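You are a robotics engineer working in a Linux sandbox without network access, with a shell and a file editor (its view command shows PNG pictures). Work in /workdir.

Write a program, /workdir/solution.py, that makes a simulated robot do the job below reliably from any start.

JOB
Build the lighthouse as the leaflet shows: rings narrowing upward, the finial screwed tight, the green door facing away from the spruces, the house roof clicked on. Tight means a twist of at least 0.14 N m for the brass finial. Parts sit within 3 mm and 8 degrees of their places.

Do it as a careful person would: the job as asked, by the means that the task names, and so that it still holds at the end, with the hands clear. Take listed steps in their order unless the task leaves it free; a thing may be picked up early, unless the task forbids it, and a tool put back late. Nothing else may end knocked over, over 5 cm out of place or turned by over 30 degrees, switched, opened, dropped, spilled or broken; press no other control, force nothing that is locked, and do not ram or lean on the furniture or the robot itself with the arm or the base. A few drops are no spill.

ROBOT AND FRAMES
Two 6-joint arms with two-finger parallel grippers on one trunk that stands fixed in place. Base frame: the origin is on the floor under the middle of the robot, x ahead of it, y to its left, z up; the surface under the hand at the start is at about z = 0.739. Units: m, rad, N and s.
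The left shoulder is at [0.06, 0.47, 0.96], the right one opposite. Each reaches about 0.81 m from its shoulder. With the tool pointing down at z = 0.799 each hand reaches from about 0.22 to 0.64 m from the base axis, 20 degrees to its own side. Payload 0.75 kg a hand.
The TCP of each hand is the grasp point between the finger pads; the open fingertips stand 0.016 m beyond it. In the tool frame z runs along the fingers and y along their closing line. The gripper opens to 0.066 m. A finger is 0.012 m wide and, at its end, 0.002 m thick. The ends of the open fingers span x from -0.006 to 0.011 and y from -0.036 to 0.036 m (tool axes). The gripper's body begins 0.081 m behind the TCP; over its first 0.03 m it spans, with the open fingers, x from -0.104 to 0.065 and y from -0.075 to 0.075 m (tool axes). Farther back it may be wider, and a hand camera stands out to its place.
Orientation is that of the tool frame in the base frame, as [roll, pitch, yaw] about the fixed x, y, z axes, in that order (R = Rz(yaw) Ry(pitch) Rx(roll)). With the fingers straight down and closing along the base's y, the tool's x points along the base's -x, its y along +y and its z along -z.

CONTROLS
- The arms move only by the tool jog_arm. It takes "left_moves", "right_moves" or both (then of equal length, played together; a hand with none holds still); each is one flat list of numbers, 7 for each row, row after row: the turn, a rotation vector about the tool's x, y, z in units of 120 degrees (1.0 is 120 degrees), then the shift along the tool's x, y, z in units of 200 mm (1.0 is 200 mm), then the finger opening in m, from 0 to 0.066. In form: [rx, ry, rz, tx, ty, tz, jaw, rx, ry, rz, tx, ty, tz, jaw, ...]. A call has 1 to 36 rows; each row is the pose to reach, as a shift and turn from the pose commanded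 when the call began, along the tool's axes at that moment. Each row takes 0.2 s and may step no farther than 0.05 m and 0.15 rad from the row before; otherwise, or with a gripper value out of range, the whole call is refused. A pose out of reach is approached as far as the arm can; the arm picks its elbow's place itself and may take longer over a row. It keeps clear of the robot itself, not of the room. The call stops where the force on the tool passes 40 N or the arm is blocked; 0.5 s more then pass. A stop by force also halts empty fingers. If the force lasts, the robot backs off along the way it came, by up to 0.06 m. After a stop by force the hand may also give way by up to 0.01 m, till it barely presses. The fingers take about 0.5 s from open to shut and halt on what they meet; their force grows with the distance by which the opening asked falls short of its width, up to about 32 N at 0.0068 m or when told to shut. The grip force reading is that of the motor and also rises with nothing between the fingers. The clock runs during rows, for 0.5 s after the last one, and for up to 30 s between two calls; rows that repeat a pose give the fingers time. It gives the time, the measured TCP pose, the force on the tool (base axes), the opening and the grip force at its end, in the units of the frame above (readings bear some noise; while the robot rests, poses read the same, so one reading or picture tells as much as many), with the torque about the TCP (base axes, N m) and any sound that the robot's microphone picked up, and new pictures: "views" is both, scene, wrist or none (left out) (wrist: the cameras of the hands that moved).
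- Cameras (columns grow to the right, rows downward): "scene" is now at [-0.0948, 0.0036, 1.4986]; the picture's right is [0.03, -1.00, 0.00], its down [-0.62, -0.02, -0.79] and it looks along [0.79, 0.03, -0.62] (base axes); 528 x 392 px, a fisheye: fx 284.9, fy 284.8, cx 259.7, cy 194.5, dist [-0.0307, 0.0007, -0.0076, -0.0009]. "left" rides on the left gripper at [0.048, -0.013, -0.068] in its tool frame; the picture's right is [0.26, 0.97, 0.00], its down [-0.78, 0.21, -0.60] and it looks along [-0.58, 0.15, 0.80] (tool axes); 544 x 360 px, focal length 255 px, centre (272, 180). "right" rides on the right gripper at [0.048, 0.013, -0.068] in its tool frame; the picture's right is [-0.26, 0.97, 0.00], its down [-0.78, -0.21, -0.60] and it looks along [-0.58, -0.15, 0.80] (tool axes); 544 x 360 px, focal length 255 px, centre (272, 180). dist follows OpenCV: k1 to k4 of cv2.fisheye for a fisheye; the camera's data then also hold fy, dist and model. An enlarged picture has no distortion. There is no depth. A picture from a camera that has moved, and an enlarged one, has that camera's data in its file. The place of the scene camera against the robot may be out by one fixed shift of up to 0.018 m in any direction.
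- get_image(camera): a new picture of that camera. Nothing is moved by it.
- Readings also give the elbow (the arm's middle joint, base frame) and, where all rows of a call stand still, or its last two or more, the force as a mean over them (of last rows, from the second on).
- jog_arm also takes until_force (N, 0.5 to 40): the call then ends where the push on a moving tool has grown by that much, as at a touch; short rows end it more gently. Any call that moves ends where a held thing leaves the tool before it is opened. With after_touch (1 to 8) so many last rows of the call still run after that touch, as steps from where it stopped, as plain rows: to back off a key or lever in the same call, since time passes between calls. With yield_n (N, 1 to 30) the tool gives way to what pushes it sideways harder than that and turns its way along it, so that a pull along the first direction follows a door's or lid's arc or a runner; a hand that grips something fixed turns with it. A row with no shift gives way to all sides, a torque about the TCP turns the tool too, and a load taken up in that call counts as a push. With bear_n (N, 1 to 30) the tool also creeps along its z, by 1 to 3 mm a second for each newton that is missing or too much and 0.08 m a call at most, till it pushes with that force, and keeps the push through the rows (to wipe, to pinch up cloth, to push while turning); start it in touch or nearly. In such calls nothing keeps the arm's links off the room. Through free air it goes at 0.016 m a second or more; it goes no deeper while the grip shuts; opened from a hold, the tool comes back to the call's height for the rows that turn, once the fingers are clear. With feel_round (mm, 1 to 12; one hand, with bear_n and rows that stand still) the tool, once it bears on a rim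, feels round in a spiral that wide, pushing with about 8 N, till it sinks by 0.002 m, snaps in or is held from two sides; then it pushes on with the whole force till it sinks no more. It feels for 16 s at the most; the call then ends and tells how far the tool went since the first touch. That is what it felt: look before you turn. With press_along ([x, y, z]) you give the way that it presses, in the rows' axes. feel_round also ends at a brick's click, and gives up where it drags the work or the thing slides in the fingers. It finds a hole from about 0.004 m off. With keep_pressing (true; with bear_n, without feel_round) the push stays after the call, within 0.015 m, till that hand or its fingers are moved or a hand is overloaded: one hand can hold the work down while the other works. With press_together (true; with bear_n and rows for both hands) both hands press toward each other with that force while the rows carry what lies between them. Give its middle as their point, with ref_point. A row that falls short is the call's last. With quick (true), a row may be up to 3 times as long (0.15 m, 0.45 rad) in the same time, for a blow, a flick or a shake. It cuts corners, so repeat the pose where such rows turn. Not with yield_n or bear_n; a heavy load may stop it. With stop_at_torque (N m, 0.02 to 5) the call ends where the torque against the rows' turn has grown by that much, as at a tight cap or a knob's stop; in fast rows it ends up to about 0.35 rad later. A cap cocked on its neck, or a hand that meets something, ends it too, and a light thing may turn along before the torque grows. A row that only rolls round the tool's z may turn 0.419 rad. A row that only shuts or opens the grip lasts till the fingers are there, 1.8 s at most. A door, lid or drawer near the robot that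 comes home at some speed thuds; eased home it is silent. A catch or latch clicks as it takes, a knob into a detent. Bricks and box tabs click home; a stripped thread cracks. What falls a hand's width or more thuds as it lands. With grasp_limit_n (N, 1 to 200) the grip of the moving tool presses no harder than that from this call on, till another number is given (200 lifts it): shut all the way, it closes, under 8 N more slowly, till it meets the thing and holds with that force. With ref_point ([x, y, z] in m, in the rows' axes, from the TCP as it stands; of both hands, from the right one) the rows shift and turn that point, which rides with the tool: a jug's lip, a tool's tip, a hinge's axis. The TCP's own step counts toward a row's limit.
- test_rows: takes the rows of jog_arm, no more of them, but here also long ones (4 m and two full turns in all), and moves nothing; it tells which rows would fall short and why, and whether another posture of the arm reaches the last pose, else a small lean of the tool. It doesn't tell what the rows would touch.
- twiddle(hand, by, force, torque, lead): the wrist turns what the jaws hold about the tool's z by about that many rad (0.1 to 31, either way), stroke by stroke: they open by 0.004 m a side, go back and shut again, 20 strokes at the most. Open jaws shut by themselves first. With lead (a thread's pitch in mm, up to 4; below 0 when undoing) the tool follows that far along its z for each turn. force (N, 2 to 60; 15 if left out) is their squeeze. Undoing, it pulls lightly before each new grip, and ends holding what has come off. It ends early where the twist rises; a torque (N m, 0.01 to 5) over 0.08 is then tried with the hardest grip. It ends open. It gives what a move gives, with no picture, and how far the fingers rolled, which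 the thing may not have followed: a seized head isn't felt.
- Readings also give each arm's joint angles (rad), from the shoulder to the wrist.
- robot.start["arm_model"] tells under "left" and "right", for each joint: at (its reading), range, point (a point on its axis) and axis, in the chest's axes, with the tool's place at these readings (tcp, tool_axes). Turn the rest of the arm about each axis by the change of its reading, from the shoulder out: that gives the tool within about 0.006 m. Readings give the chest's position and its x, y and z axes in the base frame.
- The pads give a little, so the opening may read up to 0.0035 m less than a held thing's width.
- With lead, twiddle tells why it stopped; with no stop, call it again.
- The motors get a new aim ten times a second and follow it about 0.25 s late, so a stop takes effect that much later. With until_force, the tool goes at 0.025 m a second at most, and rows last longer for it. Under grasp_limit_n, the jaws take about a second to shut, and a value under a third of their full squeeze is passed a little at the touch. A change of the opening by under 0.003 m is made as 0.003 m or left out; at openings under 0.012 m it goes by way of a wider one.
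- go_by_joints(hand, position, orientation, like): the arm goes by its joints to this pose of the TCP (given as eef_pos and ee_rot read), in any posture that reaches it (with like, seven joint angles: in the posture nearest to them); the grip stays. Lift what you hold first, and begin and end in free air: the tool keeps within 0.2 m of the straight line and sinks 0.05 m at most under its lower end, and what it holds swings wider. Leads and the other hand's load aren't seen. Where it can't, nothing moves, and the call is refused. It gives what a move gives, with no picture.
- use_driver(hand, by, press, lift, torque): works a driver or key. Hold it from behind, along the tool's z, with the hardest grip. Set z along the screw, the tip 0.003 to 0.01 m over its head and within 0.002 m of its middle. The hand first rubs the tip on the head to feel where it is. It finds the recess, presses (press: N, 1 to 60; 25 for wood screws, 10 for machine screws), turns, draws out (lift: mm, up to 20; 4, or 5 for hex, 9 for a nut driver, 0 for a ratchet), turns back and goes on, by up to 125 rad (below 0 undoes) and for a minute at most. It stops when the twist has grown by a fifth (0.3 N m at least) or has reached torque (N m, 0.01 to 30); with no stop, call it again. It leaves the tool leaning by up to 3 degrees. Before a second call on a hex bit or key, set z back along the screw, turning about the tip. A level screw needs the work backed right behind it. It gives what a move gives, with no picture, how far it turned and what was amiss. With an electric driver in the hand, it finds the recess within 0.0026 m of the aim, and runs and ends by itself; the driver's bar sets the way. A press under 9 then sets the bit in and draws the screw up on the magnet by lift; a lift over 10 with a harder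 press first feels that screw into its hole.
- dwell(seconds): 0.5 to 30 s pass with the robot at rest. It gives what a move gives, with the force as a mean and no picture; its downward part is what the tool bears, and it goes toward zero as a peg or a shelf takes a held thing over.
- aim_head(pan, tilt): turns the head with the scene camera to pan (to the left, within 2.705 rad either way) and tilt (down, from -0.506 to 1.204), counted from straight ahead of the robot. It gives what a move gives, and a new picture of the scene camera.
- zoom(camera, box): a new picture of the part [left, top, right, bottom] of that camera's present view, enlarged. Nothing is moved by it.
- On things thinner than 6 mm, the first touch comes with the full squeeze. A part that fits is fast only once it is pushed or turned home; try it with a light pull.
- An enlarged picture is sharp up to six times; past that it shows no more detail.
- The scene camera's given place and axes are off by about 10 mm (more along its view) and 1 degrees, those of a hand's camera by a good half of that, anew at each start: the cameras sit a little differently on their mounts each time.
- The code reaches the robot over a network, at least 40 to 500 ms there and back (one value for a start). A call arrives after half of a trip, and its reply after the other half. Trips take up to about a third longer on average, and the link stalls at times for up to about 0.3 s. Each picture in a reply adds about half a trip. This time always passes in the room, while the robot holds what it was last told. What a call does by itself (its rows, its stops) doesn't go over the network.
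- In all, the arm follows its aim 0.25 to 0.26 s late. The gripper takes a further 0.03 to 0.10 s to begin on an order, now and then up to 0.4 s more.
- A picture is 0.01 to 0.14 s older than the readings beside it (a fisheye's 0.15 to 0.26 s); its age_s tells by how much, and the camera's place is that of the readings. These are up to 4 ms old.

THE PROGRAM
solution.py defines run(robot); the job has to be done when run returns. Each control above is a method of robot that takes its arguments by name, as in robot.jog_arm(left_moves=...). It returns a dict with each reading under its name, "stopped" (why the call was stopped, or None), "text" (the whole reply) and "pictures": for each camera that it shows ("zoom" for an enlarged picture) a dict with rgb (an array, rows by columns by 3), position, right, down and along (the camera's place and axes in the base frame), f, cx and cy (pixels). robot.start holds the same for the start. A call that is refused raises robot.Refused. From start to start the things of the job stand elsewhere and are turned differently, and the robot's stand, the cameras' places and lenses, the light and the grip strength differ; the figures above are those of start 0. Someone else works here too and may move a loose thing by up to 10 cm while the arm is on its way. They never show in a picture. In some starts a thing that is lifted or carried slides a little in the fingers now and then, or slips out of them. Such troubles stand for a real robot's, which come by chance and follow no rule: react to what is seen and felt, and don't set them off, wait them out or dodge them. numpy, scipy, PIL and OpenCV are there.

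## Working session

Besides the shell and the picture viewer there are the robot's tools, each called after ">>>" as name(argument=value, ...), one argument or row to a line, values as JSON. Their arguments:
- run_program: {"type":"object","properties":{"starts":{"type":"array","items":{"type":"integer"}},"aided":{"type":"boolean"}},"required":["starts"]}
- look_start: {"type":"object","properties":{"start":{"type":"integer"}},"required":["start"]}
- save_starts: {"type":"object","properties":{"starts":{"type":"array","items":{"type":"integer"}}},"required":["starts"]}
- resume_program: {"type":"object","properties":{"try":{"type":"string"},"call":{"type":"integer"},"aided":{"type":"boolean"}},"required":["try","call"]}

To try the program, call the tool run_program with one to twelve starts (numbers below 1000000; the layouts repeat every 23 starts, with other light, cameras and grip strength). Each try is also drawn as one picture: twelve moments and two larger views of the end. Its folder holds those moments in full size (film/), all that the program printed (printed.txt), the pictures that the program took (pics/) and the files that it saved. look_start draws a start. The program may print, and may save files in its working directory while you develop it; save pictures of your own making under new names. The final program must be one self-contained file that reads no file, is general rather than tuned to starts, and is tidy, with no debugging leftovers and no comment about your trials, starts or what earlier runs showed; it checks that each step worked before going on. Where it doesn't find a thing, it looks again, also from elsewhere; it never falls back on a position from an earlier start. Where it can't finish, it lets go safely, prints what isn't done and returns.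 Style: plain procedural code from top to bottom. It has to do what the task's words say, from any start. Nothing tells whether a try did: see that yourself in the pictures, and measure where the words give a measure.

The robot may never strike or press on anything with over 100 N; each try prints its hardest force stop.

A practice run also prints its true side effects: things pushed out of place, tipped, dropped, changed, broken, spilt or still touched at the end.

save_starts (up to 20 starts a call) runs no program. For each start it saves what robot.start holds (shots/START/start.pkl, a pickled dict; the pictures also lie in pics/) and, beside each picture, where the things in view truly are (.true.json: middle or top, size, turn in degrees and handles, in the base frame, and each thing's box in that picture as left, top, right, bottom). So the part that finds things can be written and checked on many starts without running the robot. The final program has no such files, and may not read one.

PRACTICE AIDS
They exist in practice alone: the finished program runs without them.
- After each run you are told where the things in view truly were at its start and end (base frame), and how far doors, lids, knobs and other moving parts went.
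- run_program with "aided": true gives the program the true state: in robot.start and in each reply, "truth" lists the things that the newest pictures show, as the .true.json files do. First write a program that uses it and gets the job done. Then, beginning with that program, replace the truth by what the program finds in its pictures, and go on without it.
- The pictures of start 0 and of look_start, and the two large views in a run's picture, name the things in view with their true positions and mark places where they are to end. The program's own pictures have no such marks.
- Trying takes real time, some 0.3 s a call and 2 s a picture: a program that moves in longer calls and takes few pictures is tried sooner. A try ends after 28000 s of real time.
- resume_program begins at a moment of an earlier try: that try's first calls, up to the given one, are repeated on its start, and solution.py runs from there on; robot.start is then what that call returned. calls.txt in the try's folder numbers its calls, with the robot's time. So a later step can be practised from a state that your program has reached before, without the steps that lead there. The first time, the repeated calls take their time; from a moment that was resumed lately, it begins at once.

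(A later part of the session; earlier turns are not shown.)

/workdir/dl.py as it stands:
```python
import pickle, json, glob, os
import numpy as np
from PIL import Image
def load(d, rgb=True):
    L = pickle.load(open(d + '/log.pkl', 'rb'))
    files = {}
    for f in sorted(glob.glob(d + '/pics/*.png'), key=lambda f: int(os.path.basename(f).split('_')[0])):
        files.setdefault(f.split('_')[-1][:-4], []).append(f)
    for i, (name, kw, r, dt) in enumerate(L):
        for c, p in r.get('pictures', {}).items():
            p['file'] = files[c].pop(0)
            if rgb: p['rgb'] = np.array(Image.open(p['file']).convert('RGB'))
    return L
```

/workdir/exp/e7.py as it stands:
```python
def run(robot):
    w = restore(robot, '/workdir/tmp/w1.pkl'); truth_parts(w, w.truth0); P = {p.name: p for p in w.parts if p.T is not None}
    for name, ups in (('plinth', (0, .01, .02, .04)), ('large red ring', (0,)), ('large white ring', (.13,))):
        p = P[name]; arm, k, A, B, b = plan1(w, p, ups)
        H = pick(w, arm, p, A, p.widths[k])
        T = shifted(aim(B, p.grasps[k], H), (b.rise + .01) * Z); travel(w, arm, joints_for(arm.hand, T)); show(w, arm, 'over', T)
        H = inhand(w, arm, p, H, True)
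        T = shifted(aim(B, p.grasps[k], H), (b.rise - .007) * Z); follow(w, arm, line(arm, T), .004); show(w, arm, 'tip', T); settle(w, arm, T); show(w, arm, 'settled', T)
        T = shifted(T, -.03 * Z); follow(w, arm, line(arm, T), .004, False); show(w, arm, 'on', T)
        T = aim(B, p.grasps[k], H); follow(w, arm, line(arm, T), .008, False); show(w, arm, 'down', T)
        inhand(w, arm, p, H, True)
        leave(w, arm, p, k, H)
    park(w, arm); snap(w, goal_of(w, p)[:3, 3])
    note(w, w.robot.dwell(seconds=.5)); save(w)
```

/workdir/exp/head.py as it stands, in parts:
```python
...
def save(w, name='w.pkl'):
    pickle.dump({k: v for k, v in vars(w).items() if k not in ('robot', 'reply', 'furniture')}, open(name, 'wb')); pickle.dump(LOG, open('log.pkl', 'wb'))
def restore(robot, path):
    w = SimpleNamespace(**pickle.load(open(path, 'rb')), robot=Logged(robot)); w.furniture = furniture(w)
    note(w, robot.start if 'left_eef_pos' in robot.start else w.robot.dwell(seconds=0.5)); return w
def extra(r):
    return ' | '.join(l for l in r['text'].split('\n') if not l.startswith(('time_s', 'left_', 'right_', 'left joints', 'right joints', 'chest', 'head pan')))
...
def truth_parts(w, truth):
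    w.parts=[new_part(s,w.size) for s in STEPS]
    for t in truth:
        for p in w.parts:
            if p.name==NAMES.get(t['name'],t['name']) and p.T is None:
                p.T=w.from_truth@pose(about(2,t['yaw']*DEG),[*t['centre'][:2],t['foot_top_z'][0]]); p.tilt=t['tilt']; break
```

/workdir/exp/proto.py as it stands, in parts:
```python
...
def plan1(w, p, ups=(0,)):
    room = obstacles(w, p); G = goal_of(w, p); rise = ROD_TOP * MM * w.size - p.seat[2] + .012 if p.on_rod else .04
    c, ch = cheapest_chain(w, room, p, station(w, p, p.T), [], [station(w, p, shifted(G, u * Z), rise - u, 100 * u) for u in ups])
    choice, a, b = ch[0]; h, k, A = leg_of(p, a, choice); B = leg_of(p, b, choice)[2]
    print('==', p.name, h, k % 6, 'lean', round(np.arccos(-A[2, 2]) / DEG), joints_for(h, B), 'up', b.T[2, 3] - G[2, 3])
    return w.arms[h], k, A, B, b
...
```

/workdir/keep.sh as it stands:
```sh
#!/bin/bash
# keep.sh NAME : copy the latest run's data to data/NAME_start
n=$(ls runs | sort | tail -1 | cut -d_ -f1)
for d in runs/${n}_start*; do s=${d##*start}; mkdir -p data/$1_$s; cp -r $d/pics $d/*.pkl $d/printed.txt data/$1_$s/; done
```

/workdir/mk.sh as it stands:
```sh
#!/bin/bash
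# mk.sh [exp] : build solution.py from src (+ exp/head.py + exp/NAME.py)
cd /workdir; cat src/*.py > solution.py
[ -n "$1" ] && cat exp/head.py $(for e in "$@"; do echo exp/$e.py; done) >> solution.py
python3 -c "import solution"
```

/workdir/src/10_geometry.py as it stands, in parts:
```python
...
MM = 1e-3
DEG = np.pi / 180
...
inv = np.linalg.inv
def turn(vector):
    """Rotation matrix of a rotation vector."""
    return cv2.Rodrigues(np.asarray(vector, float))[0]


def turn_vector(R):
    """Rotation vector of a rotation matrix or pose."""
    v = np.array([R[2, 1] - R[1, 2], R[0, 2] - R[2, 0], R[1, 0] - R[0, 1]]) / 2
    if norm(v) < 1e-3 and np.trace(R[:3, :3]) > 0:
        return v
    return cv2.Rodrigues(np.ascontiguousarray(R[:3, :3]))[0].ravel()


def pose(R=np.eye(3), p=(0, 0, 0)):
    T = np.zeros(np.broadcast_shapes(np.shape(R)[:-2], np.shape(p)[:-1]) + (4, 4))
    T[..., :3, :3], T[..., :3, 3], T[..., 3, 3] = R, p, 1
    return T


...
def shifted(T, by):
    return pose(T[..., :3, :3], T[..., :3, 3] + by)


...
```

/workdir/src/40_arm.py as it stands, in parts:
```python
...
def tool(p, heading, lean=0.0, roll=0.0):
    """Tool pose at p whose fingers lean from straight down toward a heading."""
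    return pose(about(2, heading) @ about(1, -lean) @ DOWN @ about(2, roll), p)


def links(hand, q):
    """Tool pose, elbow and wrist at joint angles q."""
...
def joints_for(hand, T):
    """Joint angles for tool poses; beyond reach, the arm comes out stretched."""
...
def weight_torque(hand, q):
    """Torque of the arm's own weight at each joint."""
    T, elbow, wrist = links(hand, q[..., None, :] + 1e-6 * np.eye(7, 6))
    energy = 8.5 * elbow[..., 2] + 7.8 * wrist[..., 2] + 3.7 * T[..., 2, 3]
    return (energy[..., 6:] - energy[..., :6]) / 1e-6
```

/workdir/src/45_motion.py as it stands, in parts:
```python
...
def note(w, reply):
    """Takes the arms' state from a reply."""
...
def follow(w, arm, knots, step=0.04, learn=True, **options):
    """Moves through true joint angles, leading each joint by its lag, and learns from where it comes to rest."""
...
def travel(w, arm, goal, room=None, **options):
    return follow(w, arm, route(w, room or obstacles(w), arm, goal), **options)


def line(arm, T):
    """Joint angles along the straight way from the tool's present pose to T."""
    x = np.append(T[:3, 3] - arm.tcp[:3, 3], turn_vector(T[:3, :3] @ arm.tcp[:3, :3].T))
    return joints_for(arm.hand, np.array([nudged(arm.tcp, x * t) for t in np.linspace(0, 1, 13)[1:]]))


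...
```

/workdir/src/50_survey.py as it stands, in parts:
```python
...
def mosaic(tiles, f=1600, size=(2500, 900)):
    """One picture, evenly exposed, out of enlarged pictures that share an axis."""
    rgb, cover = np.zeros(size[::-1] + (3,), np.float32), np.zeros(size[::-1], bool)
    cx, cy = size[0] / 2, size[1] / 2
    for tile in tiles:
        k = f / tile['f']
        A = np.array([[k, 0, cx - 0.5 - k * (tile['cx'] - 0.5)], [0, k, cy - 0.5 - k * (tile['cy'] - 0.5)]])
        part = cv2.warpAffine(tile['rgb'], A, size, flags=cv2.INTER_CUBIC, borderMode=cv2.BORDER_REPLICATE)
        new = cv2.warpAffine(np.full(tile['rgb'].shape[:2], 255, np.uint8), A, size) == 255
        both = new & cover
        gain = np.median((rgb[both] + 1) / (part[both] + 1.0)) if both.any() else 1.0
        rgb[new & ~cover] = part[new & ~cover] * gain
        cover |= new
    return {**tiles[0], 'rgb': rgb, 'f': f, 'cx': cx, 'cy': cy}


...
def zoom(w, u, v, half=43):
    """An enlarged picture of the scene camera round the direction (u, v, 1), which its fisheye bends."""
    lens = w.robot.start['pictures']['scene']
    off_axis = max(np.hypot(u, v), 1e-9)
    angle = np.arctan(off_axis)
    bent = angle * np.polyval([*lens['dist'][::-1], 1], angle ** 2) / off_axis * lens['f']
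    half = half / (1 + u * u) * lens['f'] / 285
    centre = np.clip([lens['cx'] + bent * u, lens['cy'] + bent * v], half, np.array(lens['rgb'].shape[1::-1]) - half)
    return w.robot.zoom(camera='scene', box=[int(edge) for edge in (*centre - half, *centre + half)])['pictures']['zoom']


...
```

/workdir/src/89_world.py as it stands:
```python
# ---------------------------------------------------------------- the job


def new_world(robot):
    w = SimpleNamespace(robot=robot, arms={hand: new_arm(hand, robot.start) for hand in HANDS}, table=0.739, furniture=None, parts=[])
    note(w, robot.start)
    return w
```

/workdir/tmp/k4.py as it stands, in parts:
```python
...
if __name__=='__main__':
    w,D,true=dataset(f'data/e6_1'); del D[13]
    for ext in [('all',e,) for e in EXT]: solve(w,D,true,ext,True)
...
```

View /workdir/runs/009_start1/film.png

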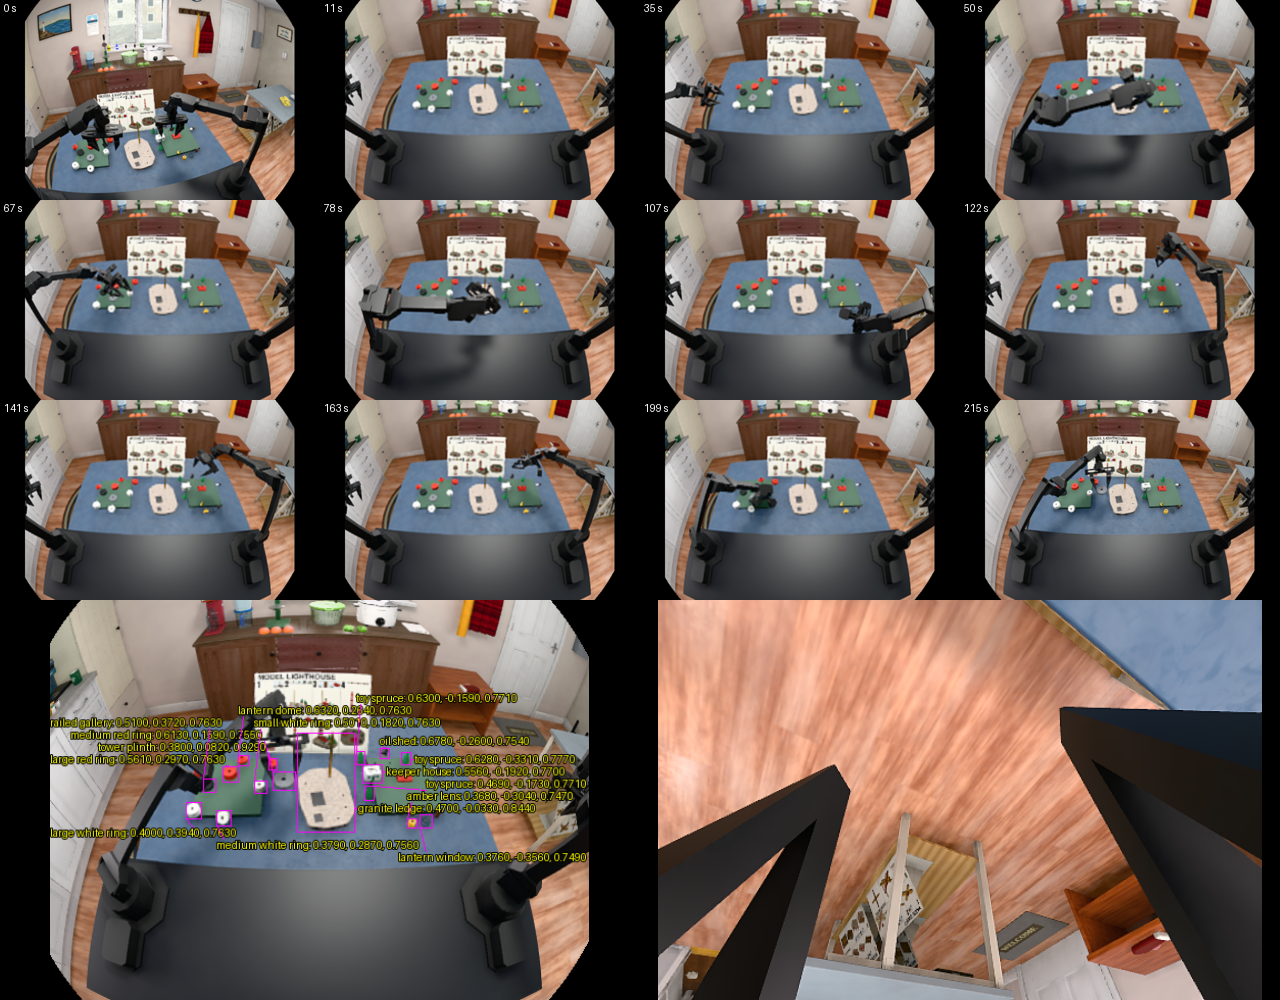

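```bash
cd /workdir && sed -i "s/    lens = w.robot.start\['pictures'\]\['scene'\]/    lens = w.lens/" src/50_survey.py && sed -i "s/furniture=None, parts=\[\])/furniture=None, parts=[],\n                        lens=robot.start['pictures']['scene'])/" src/89_world.py && python3 - <<'E'
exec(open('dev.py').read())
d=pickle.load(open('tmp/w1.pkl','rb')); d['lens']=load('data/e6_1')[0][2]['pictures']['scene']; pickle.dump(d,open('tmp/w1.pkl','wb'))
s=open('exp/proto.py').read()
s=s.replace("    print('==', p.name","    p.T = A @ inv(p.grasps[k])\n    print('==', p.name")
open('exp/proto.py','w').write(s)
E
./mk.sh proto e7
```

```text
(no output)
```

>>> resume_program(
  try="008_start1",
  call=71,
  aided=true,
)

```text
start 1: the program ran to its end; ended at 315 s after 70 calls; force stops 0; side effects: none; picture: runs/010_start1/film.png
truly, at the start (base frame, m): granite ledge middle [0.47, -0.033, 0.844], turned -170.0 degrees; tower plinth middle [0.463, 0.292, 0.759], turned 22.0 degrees; large red ring middle [0.561, 0.297, 0.763], turned 175.0 degrees; large white ring middle [0.4, 0.394, 0.763], turned 41.0 degrees; medium red ring middle [0.613, 0.159, 0.755], turned 167.0 degrees; medium white ring middle [0.379, 0.287, 0.756], turned -101.0 degrees; small red ring middle [0.567, 0.428, 0.755], turned 16.0 degrees; small white ring middle [0.501, 0.182, 0.763], turned -150.0 degrees; railed gallery middle [0.51, 0.372, 0.763], turned -87.0 degrees; amber lens middle [0.368, -0.304, 0.747], turned 19.0 degrees; lantern window middle [0.376, -0.356, 0.749], turned -31.0 degrees; lantern dome middle [0.632, 0.264, 0.763], turned -148.0 degrees; keeper house middle [0.556, -0.192, 0.77], turned -79.0 degrees; brick chimney middle [0.399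, -0.404, 0.752], turned -21.0 degrees; oil shed middle [0.678, -0.26, 0.754], turned -21.0 degrees; toy spruce middle [0.63, -0.159, 0.771], turned -32.0 degrees
truly, at the end (base frame, m): granite ledge middle [0.476, -0.025, 0.844], turned -175.0 degrees; tower plinth middle [0.553, -0.049, 0.763], turned -77.0 degrees; large red ring middle [0.553, -0.048, 0.778], turned 114.0 degrees; large white ring middle [0.553, -0.048, 0.798], turned -128.0 degrees; medium red ring middle [0.613, 0.159, 0.755], turned 167.0 degrees; medium white ring middle [0.379, 0.287, 0.756], turned -101.0 degrees; small red ring middle [0.567, 0.428, 0.755], turned 16.0 degrees; small white ring middle [0.501, 0.182, 0.763], turned -150.0 degrees; railed gallery middle [0.51, 0.372, 0.763], turned -87.0 degrees; amber lens middle [0.368, -0.304, 0.747], turned 19.0 degrees; lantern window middle [0.376, -0.356, 0.749], turned -31.0 degrees; lantern dome middle [0.632, 0.264, 0.763], turned -148.0 degrees; keeper house middle [0.556, -0.192, 0.77], turned -79.0 degrees; brick chimney middle [0.399, -0.404, 0.752], turned -21.0 degrees; oil shed middle [0.678, -0.26, 0.754], turned -21.0 degrees; toy spruce middle [0.63, -0.159, 0.771], turned -32.0 degrees
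6 -7.2 -3.2] F [-3.5  2.1  1.4] gap 48.0 32.0 
inhand [  0.7   0.3  -1.9 -10.2   3.5  -4.2   0.    0.    0.    0.    0.    0. ] [ 0.2  0.2  0.2 14.2  9.6 14.1] [0.43]
31 over err [-2.4 -3.7 -0.9] dq [-6.   1.5  2.5  1.7 -9.1 -3.4] F [-6.1  6.3 -3.1] gap 48.0 31.6 
inhand [  0.   -0.1  -0.1  -1.    4.6   0.9  -2.2  -3.    0.7 -10.9   9.   35.3] [ 0.2  0.2  0.2 14.9 11.2 14.8] [0.3, 0.59, 0.03]
34 tip err [ 1.6 -0.2 -1.9] dq [ 2.5  7.  -6.6 -4.7 -1.8  3.2] F [ 7.1 -7.1  0.1] gap 48.0 32.1 
37 settled err [ 0.6  0.1 -0.2] dq [ 1.6 -2.7  7.6 -2.3 -9.8  4.3] F [ 1.4 -1.5  1.5] gap 48.0 31.8 
38 on err [ 0.8 -2.8  7.7] dq [ -1.7  -1.7 -14.9  -0.7  -0.4   3. ] F [ 5.7 -5.3  4.2] gap 48.0 31.9 
39 down err [ 1.2 -2.3  5.2] dq [ -2.   -1.6 -11.3   4.8   6.1  -1.9] F [-2.7  2.4  3.7] gap 48.0 31.6 
inhand [  2.1  -3.7  -1.5  35.8   1.2   6.4  -4.6  -1.   -0.4 -10.   -0.2  74.1] [ 0.2  0.2  0.2 15.2  8.4 15.5] [0.17, 0.72, 0.25]
42 opened  F [-2.7  2.7  2. ] gap 66.0 0.0 
43 left  F [ 3.8 -4.7 -2.6] gap 66.0 0.0 
== large white ring left 0 lean 45 [-0.7  0.9  0.7 -0.4  0.8 -2.5] up 0.13
relook [-2.   0.5 -0. ] 0.81
47 near err [ 2.7 -0.1  3.7] dq [ 1.8 -4.7 -8.7  1.4  8.8  1.4] F [ 4.6 -1.8 -1.6] gap 66.0 0.1 
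48 at err [-0.  -0.1  0.3] dq [-0.7 -3.9  4.6  1.  -5.1 -4.4] F [ 2.1 -1.1  1.2] gap 66.0 0.0 
48 settled err [-0.  -0.1  0.3] dq [-0.7 -3.9  4.6  1.  -5.1 -4.4] F [ 2.1 -1.1  1.2] gap 66.0 0.0 
49 shut 47.8 err [-0.1  0.   0.1] dq [-0.6 -3.7  5.1  1.1 -5.8 -4.6] F [ 1.4 -0.5  1.8] gap 47.5 32.2 
inhand [ 1.   0.1 -1.8 -8.9 -5.4 -2.4  0.   0.   0.   0.   0.   0. ] [ 0.1  0.1  0.1 12.6  6.9 12.4] [0.92]
52 over err [-1.9 -0.9 -2.6] dq [ -3.8   1.8   1.4   5.7   3.3 -10.7] F [-6.2  4.6 -1.1] gap 47.5 32.2 
inhand [  0.1  -0.2  -0.1   8.1   3.4  24.   -2.2   0.5   1.6 -16.    4.3  62.8] [ 0.1  0.1  0.1 11.8  6.4 11.2] [0.82, 0.69, 0.74]
55 tip err [-0.2 -1.6 -0.7] dq [ -3.1  10.8 -19.3   6.9   7.1 -10.1] F [-7.3  5.9 -1.7] gap 47.5 32.5 
60 settled err [ 0.6 -0.  -2.7] dq [  1.9  -1.7  14.5  -9.9 -13.2  19.5] F [ 3.6 -2.8  0. ] gap 47.5 32.0 
61 on err [0.8 0.3 5.8] dq [  2.2 -10.2   6.   -8.1  -5.8   6.6] F [ 8.1 -5.1 -0.5] gap 47.5 31.9 
62 down err [0.9 0.4 1.5] dq [  3.  -11.   23.  -17.4 -21.8  14.5] F [ 6.1 -3.2  1.7] gap 47.5 32.2 
inhand [ -0.2  -1.3   2.3  -2.3   8.4 -20.5  -2.8  -0.6   1.5 -16.8   7.2  48.1] [ 0.1  0.1  0.1 11.7  6.8 11.6] [0.75, 0.59, 0.59]
65 opened  F [-0.6  0.5  0.4] gap 63.5 0.0 heard: thud
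66 left  F [ 6.3 -4.2  1.2] gap 63.5 0.1
```

```bash
cd /workdir && head -24 runs/010_start1/printed.txt | cut -c1-170; cat > pics.py <<'E'
import sys,glob,os,cv2,numpy as np
# pics.py RUN cols width idx...   (idx: slice a:b or ints into the run's picture list)
fs=sorted(glob.glob(f'/workdir/runs/{sys.argv[1]}/pics/*.png'),key=lambda f:int(os.path.basename(f).split('_')[0])); cols,W=int(sys.argv[2]),int(sys.argv[3]); sel=[]
for a in sys.argv[4:]: sel+= fs[slice(*[int(x) if x else None for x in a.split(':')])] if ':' in a else [fs[int(a)]]
H=W*360//544; ims=[]
for f in sel:
    im=cv2.imread(f); k=min(W/im.shape[1],H/im.shape[0]); im=cv2.resize(im,(int(im.shape[1]*k),int(im.shape[0]*k)),interpolation=cv2.INTER_AREA); c=np.zeros((H,W,3),np.uint8); c[:im.shape[0],:im.shape[1]]=im
    cv2.putText(c,f'{fs.index(f)} '+os.path.basename(f)[:-4],(3,14),0,.45,(0,255,255),1); ims.append(c)
ims+=[ims[0]*0]*(-len(ims)%cols); cv2.imwrite('/workdir/tmp/a.png',np.vstack([np.hstack(ims[i:i+cols]) for i in range(0,len(ims),cols)])); print(len(fs))
E
python3 pics.py 010_start1 4 400 0:16
```

```text
== plinth left 3 lean 45 [-0.9  1.1  0.9  0.5  0.4  2.5] up 0.0
relook [-0.7 -0.1  0. ] 0.8
3 near err [-0.6  3.5 -1.7] dq [ 2.7  5.7  2.9  5.8  5.7 -4. ] F [-0.2  0.   0.8] gap 66.0 0.2 
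4 at err [-0.1 -0.1  0.6] dq [-1.2  2.9 -5.4 -0.2  9.3  0. ] F [ 0.8 -0.7  0.9] gap 66.0 0.1 
4 settled err [-0.1 -0.1  0.6] dq [-1.2  2.9 -5.4 -0.2  9.3  0. ] F [ 0.8 -0.7  0.9] gap 66.0 0.1 
5 shut 54.2 err [0.4 0.8 0. ] dq [ 0.5  2.5 -1.8  3.7  4.1 -4.4] F [ 0.9 -1.9  2.3] gap 52.2 32.4 
inhand [ 1.6  0.4 -2.   3.1 -9.4  9.1  0.   0.   0.   0.   0.   0. ] [ 0.2  0.2  0.1 13.1  9.  12.8] [0.85]
8 over err [-1.7 -3.9  6.3] dq [-4.5 -3.5 -7.1 -3.5 -5.9  2.7] F [-5.4  7.  -2.3] gap 52.2 31.7 
inhand [-0.3 -0.2  0.3  0.8 21.   1.7 -0.3 -0.1 -0.4  1.   0.  -2.4] [ 0.2  0.2  0.1 12.4  8.  12.4] [0.82, 0.76, 0.22]
11 tip err [-0.3 -0.2 -3.9] dq [ -0.8  -1.4  16.4   4.9 -15.5  -5. ] F [-3.6  4.7 -1.9] gap 52.2 31.5 
16 settled err [-0.4 -0.6 -0.5] dq [-0.8  1.2 -1.2 -1.3  0.6  3.1] F [ 0.2 -0.7 -1.9] gap 52.2 32.0 
17 on err [ 3.  -1.9 15. ] dq [  2.   -9.3 -18.7  -2.3  -2.3   6.8] F [-2.6  0.7 10.8] gap 52.2 32.4 
18 down err [ 4.8 -1.4  8.4] dq [  4.8  -7.5  -2.4   8.5 -16.1  -1.9] F [-4.2  6.4  1.9] gap 48.8 30.9 
inhand [   7.2    0.5  -10.2  -10.3 -118.2  -16.2   -5.4    2.6   -3.   -20.     4.8   29.7] [ 0.3  0.2  0.2 15.1 10.  14.8] [0.3, 0.27, 0.09]
21 opened  F [-4.1  5.8  1.6] gap 65.8 0.1 
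22 left  F [ 3.8 -4.3 -2.4] gap 65.8 0.0 
== large red ring left 5 lean 45 [-0.9  1.1  0.9  0.5  0.4  2.5] up 0.0
relook [ 0.3 -0.2  0. ] 0.49
26 near err [-0.1 -1.3 -0.8] dq [-3.4  2.6  1.8 10.7 -1.5 -5.7] F [-4.   2.   2.3] gap 65.8 0.1 
27 at err [0.5 0.4 0.2] dq [ 2.3 -2.7  4.   3.6 -7.2 -3.2] F [-3.4  2.3  1.7] gap 65.8 0.0 
27 settled err [0.5 0.4 0.2] dq [ 2.3 -2.7  4.   3.6 -7.2 -3.2] F [-3.4  2.3  1.7] gap 65.8 0.0 
28 shut 50.4 err [0.5 0.4 0.2] dq [ 2.3 -2.7  4.   3.6 -7.2 -3.2] F [-3.5  2.1  1.4] gap 48.0 32.0 
inhand [  0.7   0.3  -1.9 -10.2   3.5  -4.2   0.    0.    0.    0.    0.    0. ] [ 0.2  0.2  0.2 14.2  9.6 14.1] [0.43]
31 over err [-2.4 -3.7 -0.9] dq [-6.   1.5  2.5  1.7 -9.1 -3.4] F [-6.1  6.3 -3.1] gap 48.0 31.6 
22
```

View /workdir/tmp/a.png

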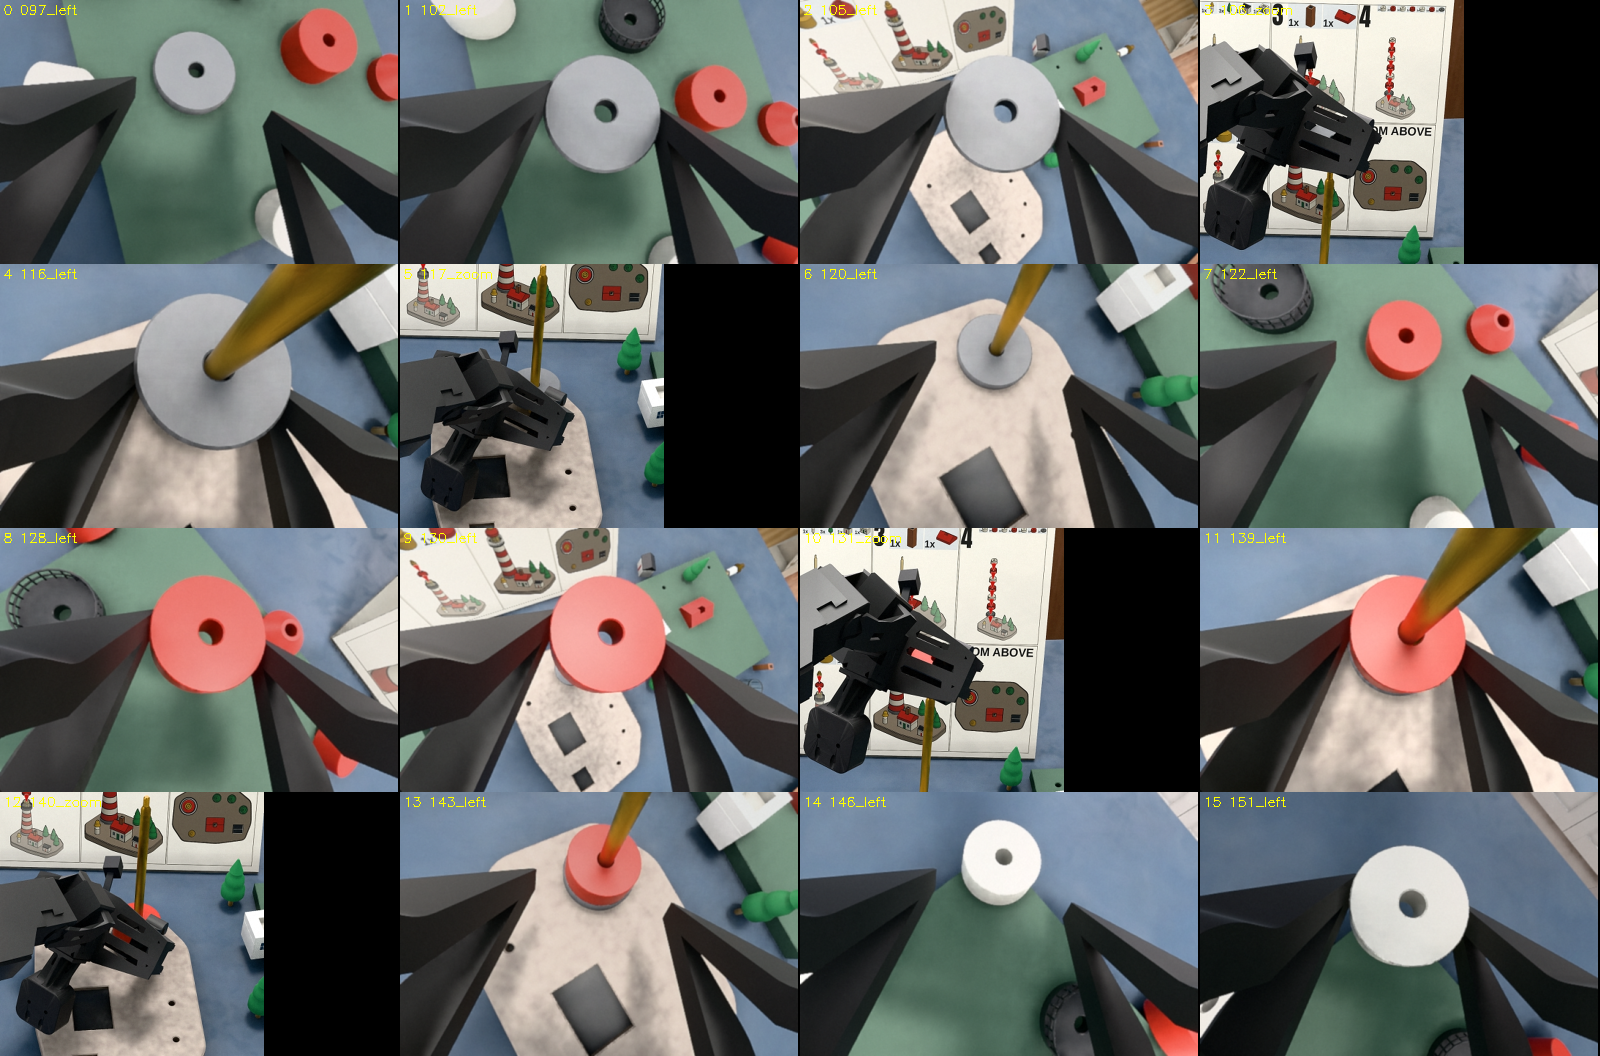

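```bash
cd /workdir && ./keep.sh e7 && cat > tmp/c1.py <<'E'
exec(open('dev.py').read())
np.set_printoptions(precision=1)
L=pickle.load(open('data/e7_1/log.pkl','rb')); w=SimpleNamespace(**pickle.load(open('tmp/w1.pkl','rb'))); h='left'; C=w.arms[h].command
def J6(h,q):
    T=links(h,q+1e-6*np.eye(7,6))[0]; return np.array([[*(T[k]-T[6])[:3,3],*turn_vector(T[k]@inv(T[6]))] for k in range(6)])/1e-6
D=[];pa=None
for i,(n,kw,r,dt) in enumerate(L):
    if n!='jog_arm': continue
    row=kw[h+'_moves'][-7:]; C=C@pose(turn(np.array(row[:3])*120*DEG),np.array(row[3:6])*.2)
    a=np.delete(r[h+'_joint angles'],2)*[-1,1,1,-1,1,-1]; c=joints_for(h,C); tau=J6(h,a)@np.r_[r.get(h+'_mean force',r[h+'_contact_force']),r[h+'_torque']]
    if 7<i<19 or 52<i<63: print(i,len(kw[h+'_moves'])//7,'lag',(a-c)*1e3,'dcmd',(c-pc)*1e3,'dread',(a-pa)*1e3,'tau*10',tau*10)
    pa,pc=a,c; D.append((a-c,tau,weight_torque(h,a)))
D=np.array(D)
for j in range(6):
    A=np.column_stack([D[:,0,j],D[:,2,j],np.ones(len(D))]); x=np.linalg.lstsq(A,D[:,1,j],rcond=None)[0]; print(j,x*[1,100,100],round(np.std(A@x-D[:,1,j])/x[0]*1e3,1))
E
python3 tmp/c1.py | sed 's/  */ /g'
```

```text
8 22 lag [ 1.7 12.3 20.1 6. -7.3 -8.6] dcmd [-133.7 171.1 -909.9 -531.7 -458.5 1948.8] dread [-130. 136. -888. -528. -461. 1950.] tau*10 [ 6.3 12.5 20.5 0.8 14.9 0.2]
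11 7 lag [-4.6 15.4 9.8 7.4 -5.7 -3. ] dcmd [ 12.3 20.9 35.3 -1.4 -15.5 -12.6] dread [ 6. 24. 25. 0. -14. -7.] tau*10 [ 4.4 12.3 16.3 -0.2 10.5 -0.1]
12 2 lag [-3.2 14.3 12.2 -1.7 1.6 -3.5] dcmd [ 0.6 1.2 -27.4 -3.9 10.6 7.4] dread [ 2. 0. -25. -13. 18. 7.] tau*10 [ 2.4 9.8 18.6 -0.3 14. -0.2]
13 2 lag [ 3.3 16.1 -0.6 -5.4 6.7 3.9] dcmd [ -6.5 0.2 19.8 10.7 -11.1 -5.4] dread [ 0. 2. 7. 7. -6. 2.] tau*10 [-0.5 0. 3.1 -0.2 3.2 -0.1]
14 2 lag [ 2.7 53.4 -1.9 -0.8 2.7 2.9] dcmd [ -2.5 -37.3 5.3 1.4 4. -5. ] dread [-3. 0. 4. 6. 0. -6.] tau*10 [ 0.9 -8.4 -19. 0.9 -14.8 -0.1]
15 2 lag [-0.2 53.8 10.7 4.5 -7.2 3. ] dcmd [ 3. -2.5 1.4 -5.4 1.9 -1.2] dread [ 0. -2. 14. 0. -8. -1.] tau*10 [ -4.2 -6.8 -18.7 -0.1 -15. 0.2]
16 2 lag [-3.7 55.5 16.2 0.7 -0.4 0. ] dcmd [ 4.5 -1.6 -19.5 -0.2 3.2 6. ] dread [ 1. 0. -14. -4. 10. 3.] tau*10 [-2.4 13.7 7.6 -0.9 1.8 0. ]
17 9 lag [ -2.7 8.3 -11.5 -3. 7.2 5.5] dcmd [ 0.9 44.1 96.7 26.7 -101.6 -36.5] dread [ 2. -3. 69. 23. -94. -31.] tau*10 [ -9.7 -74.5 -42.4 0.9 -10.6 0.3]
18 25 lag [ 4.5 13. 13.4 5.1 -6.6 -0.2] dcmd [ -3.1 238.3 105.1 195.8 -334.2 -228.4] dread [ 4. 243. 130. 204. -348. -234.] tau*10 [10.1 0.5 12.5 0.9 9. 0.6]
55 6 lag [ -6.9 24.9 -13.4 16.9 12.5 -18.3] dcmd [ 19.5 61.2 -67.8 -53. 41.6 74.1] dread [ 14. 75. -93. -44. 53. 61.] tau*10 [-7.5 10.8 16.5 0.1 16. -0.3]
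56 2 lag [ -7.4 61.6 -10.6 12.5 11.1 -13.4] dcmd [ 2.5 -41.7 18.2 -5.6 -10.6 8.1] dread [ 2. -5. 21. -10. -12. 13.] tau*10 [ 5.4 -0.3 -11.6 0.5 -15.8 0.1]
57 2 lag [ -6.1 64.1 -12.7 9.1 6.4 -10. ] dcmd [ 1.7 -5.5 2.1 1.4 4.7 -2.4] dread [ 3. -3. 0. -2. 0. 1.] tau*10 [ 7.3 1.6 -10.2 1. -15.3 0.1]
58 2 lag [-2.4 60.3 -7.4 6.3 5.2 -4. ] dcmd [-3.6 -2.2 1.7 2.7 1.1 -4. ] dread [ 0. -6. 7. 0. 0. 2.] tau*10 [ 8.5 1.2 -9.6 0.9 -14.1 -0.1]
59 2 lag [ -0.5 60.4 -24.8 12.5 19.4 -15.1] dcmd [-1.9 -0.1 -6.7 0.8 0.9 -0.9] dread [ 0. 0. -24. 7. 15. -12.] tau*10 [-0.1 10.3 10.1 0.9 6.8 -0.4]
60 3 lag [ 0.8 21.5 3.6 5.9 2.2 1.8] dcmd [-1.3 38.9 4.6 -5.3 -8.9 9.1] dread [ 0. 0. 33. -12. -26. 26.] tau*10 [ 4.1 1.5 -3.8 1. -6. 0.1]
61 8 lag [ 2.4 48.8 2.8 6.5 2.9 3.4] dcmd [ -1.6 -49.3 118.8 -32.6 -96.7 42.4] dread [ 0. -22. 118. -32. -96. 44.] tau*10 [ 15.1 3.1 -9.9 2.4 -13.7 0.3]
62 3 lag [ 4.4 11.5 20.3 -3.7 -13.6 11.5] dcmd [ -0. 37.3 24.6 -8.8 -23.5 13.9] dread [ 2. 0. 42. -19. -40. 22.] tau*10 [ 14.7 -13. -16.5 0.5 -12.3 -0.1]
0 [35.3 0. 18.2] 14.4
1 [ 19.1 -5.1 -20.2] 71.5
2 [ 67.9 -14.6 16.5] 17.7
3 [ 0.2 18.5 0.8] 565.1
4 [ 1.9 -15.5 -7.5] 519.2
5 [ 0.2 0. -0.2] 99.0
```

```bash
cd /workdir && cat >> exp/proto.py <<'E'
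def raw(w, arm, shifts, **kw):
    rows = [[0, 0, 0, *(arm.command[:3, :3].T @ np.array(s, float) * MM / .2), arm.jaw] for s in shifts]
    note(w, w.robot.jog_arm(**{arm.hand + '_moves': np.ravel(rows).tolist()}, **kw)); arm.command = shifted(arm.command, np.array(shifts[-1]) * MM)
def lagshow(w, arm, tag, T):
    print(tag, (arm.tcp - T)[:3, 3] / MM, 'lag', np.round((arm.angles - joints_for(arm.hand, arm.command)) * 1e3), 'F', arm.force, extra(w.reply))
E
cat > exp/e8.py <<'E'
def run(robot):
    w = restore(robot, '/workdir/tmp/w1.pkl'); truth_parts(w, w.truth0); arm = w.arms['right']; arm.jaw = 0.
    for p, lean in (([.29, -.15], 10), ([.27, .16], 40)):
        b = np.arctan2(p[1] + .47, p[0] - .06); T = tool([*p, w.table + .016], b, lean * DEG)
        travel(w, arm, joints_for(arm.hand, shifted(T, .04 * Z)))
        follow(w, arm, line(arm, shifted(T, .008 * Z)), .005); lagshow(w, arm, 'above', T)
        for k in range(7): raw(w, arm, [[0, 0, -5]] * 3); lagshow(w, arm, 3 - 5 * k, T)
        raw(w, arm, [[0, 0, 35]] * 2)
        follow(w, arm, line(arm, shifted(T, .03 * Z)), .005); follow(w, arm, line(arm, shifted(T, .005 * Z)), .005); lagshow(w, arm, 'above', T)
        for n in (1, 3):
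            raw(w, arm, [[0, 0, 0]] * 15, bear_n=n, press_along=(-arm.command[2, :3]).tolist()); lagshow(w, arm, f'bear{n}', T)
        raw(w, arm, [[0, 0, 45]] * 2); follow(w, arm, line(arm, shifted(T, .06 * Z)), .005); follow(w, arm, line(arm, shifted(T, .04 * Z)), .005); lagshow(w, arm, 'up', T)
    T = tool([.40, -.16, w.table + .028], .6, .2); travel(w, arm, joints_for(arm.hand, shifted(T, .04 * Z))); follow(w, arm, line(arm, T), .005)
    for k in range(8): raw(w, arm, [[0, 4, 0]] + [[0, 8, 0]] * 2); lagshow(w, arm, [t['centre'][:2] for t in w.reply['truth'] if 'ledge' in t['name']], T)
    save(w)
E
./mk.sh proto e8
```

```text
(no output)
```

>>> resume_program(
  try="008_start1",
  call=71,
  aided=true,
)

```text
start 1: the program ran to its end; ended at 261 s after 44 calls; force stops 1, the hardest at 46 N; side effects: lh ledge is still touched; picture: runs/011_start1/film.png
truly, at the start (base frame, m): granite ledge middle [0.47, -0.033, 0.844], turned -170.0 degrees; tower plinth middle [0.463, 0.292, 0.759], turned 22.0 degrees; large red ring middle [0.561, 0.297, 0.763], turned 175.0 degrees; large white ring middle [0.4, 0.394, 0.763], turned 41.0 degrees; medium red ring middle [0.613, 0.159, 0.755], turned 167.0 degrees; medium white ring middle [0.379, 0.287, 0.756], turned -101.0 degrees; small red ring middle [0.567, 0.428, 0.755], turned 16.0 degrees; small white ring middle [0.501, 0.182, 0.763], turned -150.0 degrees; railed gallery middle [0.51, 0.372, 0.763], turned -87.0 degrees; amber lens middle [0.368, -0.304, 0.747], turned 19.0 degrees; lantern window middle [0.376, -0.356, 0.749], turned -31.0 degrees; lantern dome middle [0.632, 0.264, 0.763], turned -148.0 degrees; keeper house middle [0.556, -0.192, 0.77], turned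 -79.0 degrees; brick chimney middle [0.399, -0.404, 0.752], turned -21.0 degrees; oil shed middle [0.678, -0.26, 0.754], turned -21.0 degrees; toy spruce middle [0.63, -0.159, 0.771], turned -32.0 degrees
truly, at the end (base frame, m): granite ledge middle [0.47, -0.033, 0.844], turned -170.0 degrees; tower plinth middle [0.463, 0.292, 0.759], turned 22.0 degrees; large red ring middle [0.561, 0.297, 0.763], turned 175.0 degrees; large white ring middle [0.4, 0.394, 0.763], turned 41.0 degrees; medium red ring middle [0.613, 0.159, 0.755], turned 167.0 degrees; medium white ring middle [0.379, 0.287, 0.756], turned -101.0 degrees; small red ring middle [0.567, 0.428, 0.755], turned 16.0 degrees; small white ring middle [0.501, 0.182, 0.763], turned -150.0 degrees; railed gallery middle [0.51, 0.372, 0.763], turned -87.0 degrees; amber lens middle [0.368, -0.304, 0.747], turned 19.0 degrees; lantern window middle [0.376, -0.356, 0.749], turned -31.0 degrees; lantern dome middle [0.632, 0.264, 0.763], turned -148.0 degrees; keeper house middle [0.556, -0.192, 0.77], turned -79.0 degrees; oil shed middle [0.678, -0.26, 0.754], turned -21.0 degrees; toy spruce middle [0.63, -0.159, 0.771], turned -32.0 degrees; toy spruce middle [0.628, -0.331, 0.777], turned -87.0 degrees
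 [-1.1 -3.9  1.8] right hand out of reach, approached as far as the arm can: row 1 (row 1: the arm would meet the robot's body; short by 0.005 m and 0.0 rad) | stops so far: 1, the hardest at 46 N
-22 [-0.9 -0.2 36.6] lag [ -2. -79.  35.  10.  76.  -9.] F [-0.7 -3.7  0.8] right hand out of reach, approached as far as the arm can: row 1 (row 1: the arm would meet the robot's body; short by 0.005 m and 0.0 rad) | stops so far: 1, the hardest at 46 N
-27 [-0.9 -0.2 36.6] lag [ -2. -90.  38.  11.  83. -10.] F [-0.4 -3.3  1.8] right hand out of reach, approached as far as the arm can: row 1 (row 1: the arm would meet the robot's body; short by 0.006 m and 0.0 rad) | stops so far: 1, the hardest at 46 N
above [ 0.9  1.6 31.6] lag [  1. -96.  42.   9.  78.  -4.] F [-0.4 -1.2  1.7] stops so far: 1, the hardest at 46 N
bear1 [ 0.9  1.6 31.6] lag [  1. -96.  42.   9.  78.  -4.] F [ 0.4 -2.   1.1] right hand out of reach, approached as far as the arm can: row 1 (row 1: the arm would meet the robot's body; short by 0.0 m and 0.0 rad) | stops so far: 1, the hardest at 46 N
bear3 [ 0.9  1.6 31.6] lag [  1. -96.  42.   9.  78.  -4.] F [ 0.  -0.7  1.6] right hand out of reach, approached as far as the arm can: row 1 (row 1: the arm would meet the robot's body; short by 0.0 m and 0.0 rad) | stops so far: 1, the hardest at 46 N
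up [-1.6 -4.4 43.5] lag [ -3. -95.  26.  19.  84. -19.] F [0.5 1.2 1.7] stops so far: 1, the hardest at 46 N
[[0.47, -0.033]] [-6.3 -0.8 -0.2] lag [  -5. -118.   31.   24.  101.  -36.] F [-3.1 -3.4  0.7] stops so far: 1, the hardest at 46 N
[[0.47, -0.033]] [-7.3  7.8 -0.8] lag [  -3. -116.   31.   22.  100.  -30.] F [-3.3 -3.1  1. ] stops so far: 1, the hardest at 46 N
[[0.47, -0.033]] [-7.4 14.7 -1.4] lag [  -5. -115.   35.   22.   95.  -31.] F [-2.9 -2.5  1.8] stops so far: 1, the hardest at 46 N
[[0.47, -0.033]] [-7.  23.4 -2.7] lag [  -5. -109.   32.   20.   93.  -28.] F [-3.3 -2.5  1.1] stops so far: 1, the hardest at 46 N
[[0.47, -0.033]] [-7.1 31.3 -1.8] lag [  -5. -110.   33.   20.   93.  -30.] F [-2.7 -4.   1.4] stops so far: 1, the hardest at 46 N
[[0.47, -0.033]] [-7.2 39.2 -2.4] lag [  -5. -108.   33.   20.   90.  -30.] F [-3.  -3.5  0.9] stops so far: 1, the hardest at 46 N
[[0.47, -0.033]] [-6.7 46.4 -1.6] lag [  -7. -108.   31.   18.   96.  -29.] F [-3.4 -6.4  4.5] stops so far: 1, the hardest at 46 N
[[0.47, -0.033]] [-6.7 47.  -1.5] lag [ -16. -112.   39.   14.  113.  -34.] F [-12.5 -18.5  11.9] stops so far: 1, the hardest at 46 N
```

```bash
cd /workdir && head -13 runs/011_start1/printed.txt | sed 's/  */ /g'
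```

```text
above [ 1.6 4.3 11.9] lag [-2. 2. 6. 1. 19. 1.] F [-2.1 -3.2 1.9] 
3 [1.2 5.1 6. ] lag [ 1. 4. 7. -0. 14. 6.] F [-1.2 -2. 1.8] 
-2 [1.1 4.8 1.6] lag [ 0. 3. 6. 1. 17. 2.] F [-2.7 -4. 4.2] 
-7 [1.3 4.8 1.7] lag [ 0. -12. 8. 3. 28. -0.] F [ -8.6 -11.5 21.2] 
-12 [2.5 3.9 1.8] lag [ -4. -27. 9. 6. 41. -6.] F [-12.4 -17.3 31.1] stops so far: 1, the hardest at 46 N | stopped in row 3 (right hand): the force on the tool passed its limit at 46 N (the readings are from after the stop); the commanded pose is now the measured one
-17 [3.4 5.8 1.9] lag [ -4. -40. 9. 12. 45. -10.] F [-0.3 -1.8 2.8] stops so far: 1, the hardest at 46 N
-22 [3.4 5.9 2. ] lag [ -3. -54. 10. 10. 59. -9.] F [-5.7 -9.8 18.8] stops so far: 1, the hardest at 46 N
-27 [3.7 5.8 2. ] lag [ -3. -69. 13. 13. 69. -12.] F [-10.5 -15.1 28.9] stops so far: 1, the hardest at 46 N
above [ 1. 0.2 13.4] lag [ 1. -43. 5. -3. 45. 3.] F [-0.1 0.9 1.6] stops so far: 1, the hardest at 46 N
bear1 [ 0.7 -0.9 6. ] lag [ 0. -24. 7. -6. 25. 6.] F [0.7 0.5 1.7] stops so far: 1, the hardest at 46 N
bear3 [ 0.3 -1.5 1.6] lag [ 1. -12. 6. -12. 19. 13.] F [-0.1 -0.4 5.5] stops so far: 1, the hardest at 46 N
up [-1.2 -2. 36.3] lag [ -5. -28. 5. 1. 28. -1.] F [0.2 0.1 2.4] stops so far: 1, the hardest at 46 N
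above [-0.9 -0.2 36.7] lag [ -2. -16. 18. 1. 29. 0.] F [-1.6 -3.8 1.6] right hand out of reach, approached as far as the arm can: row 1 (row 1: the arm would meet the robot's body; short by 0.003 m and 0.0 rad) | stops so far: 1, the hardest at 46 N
```

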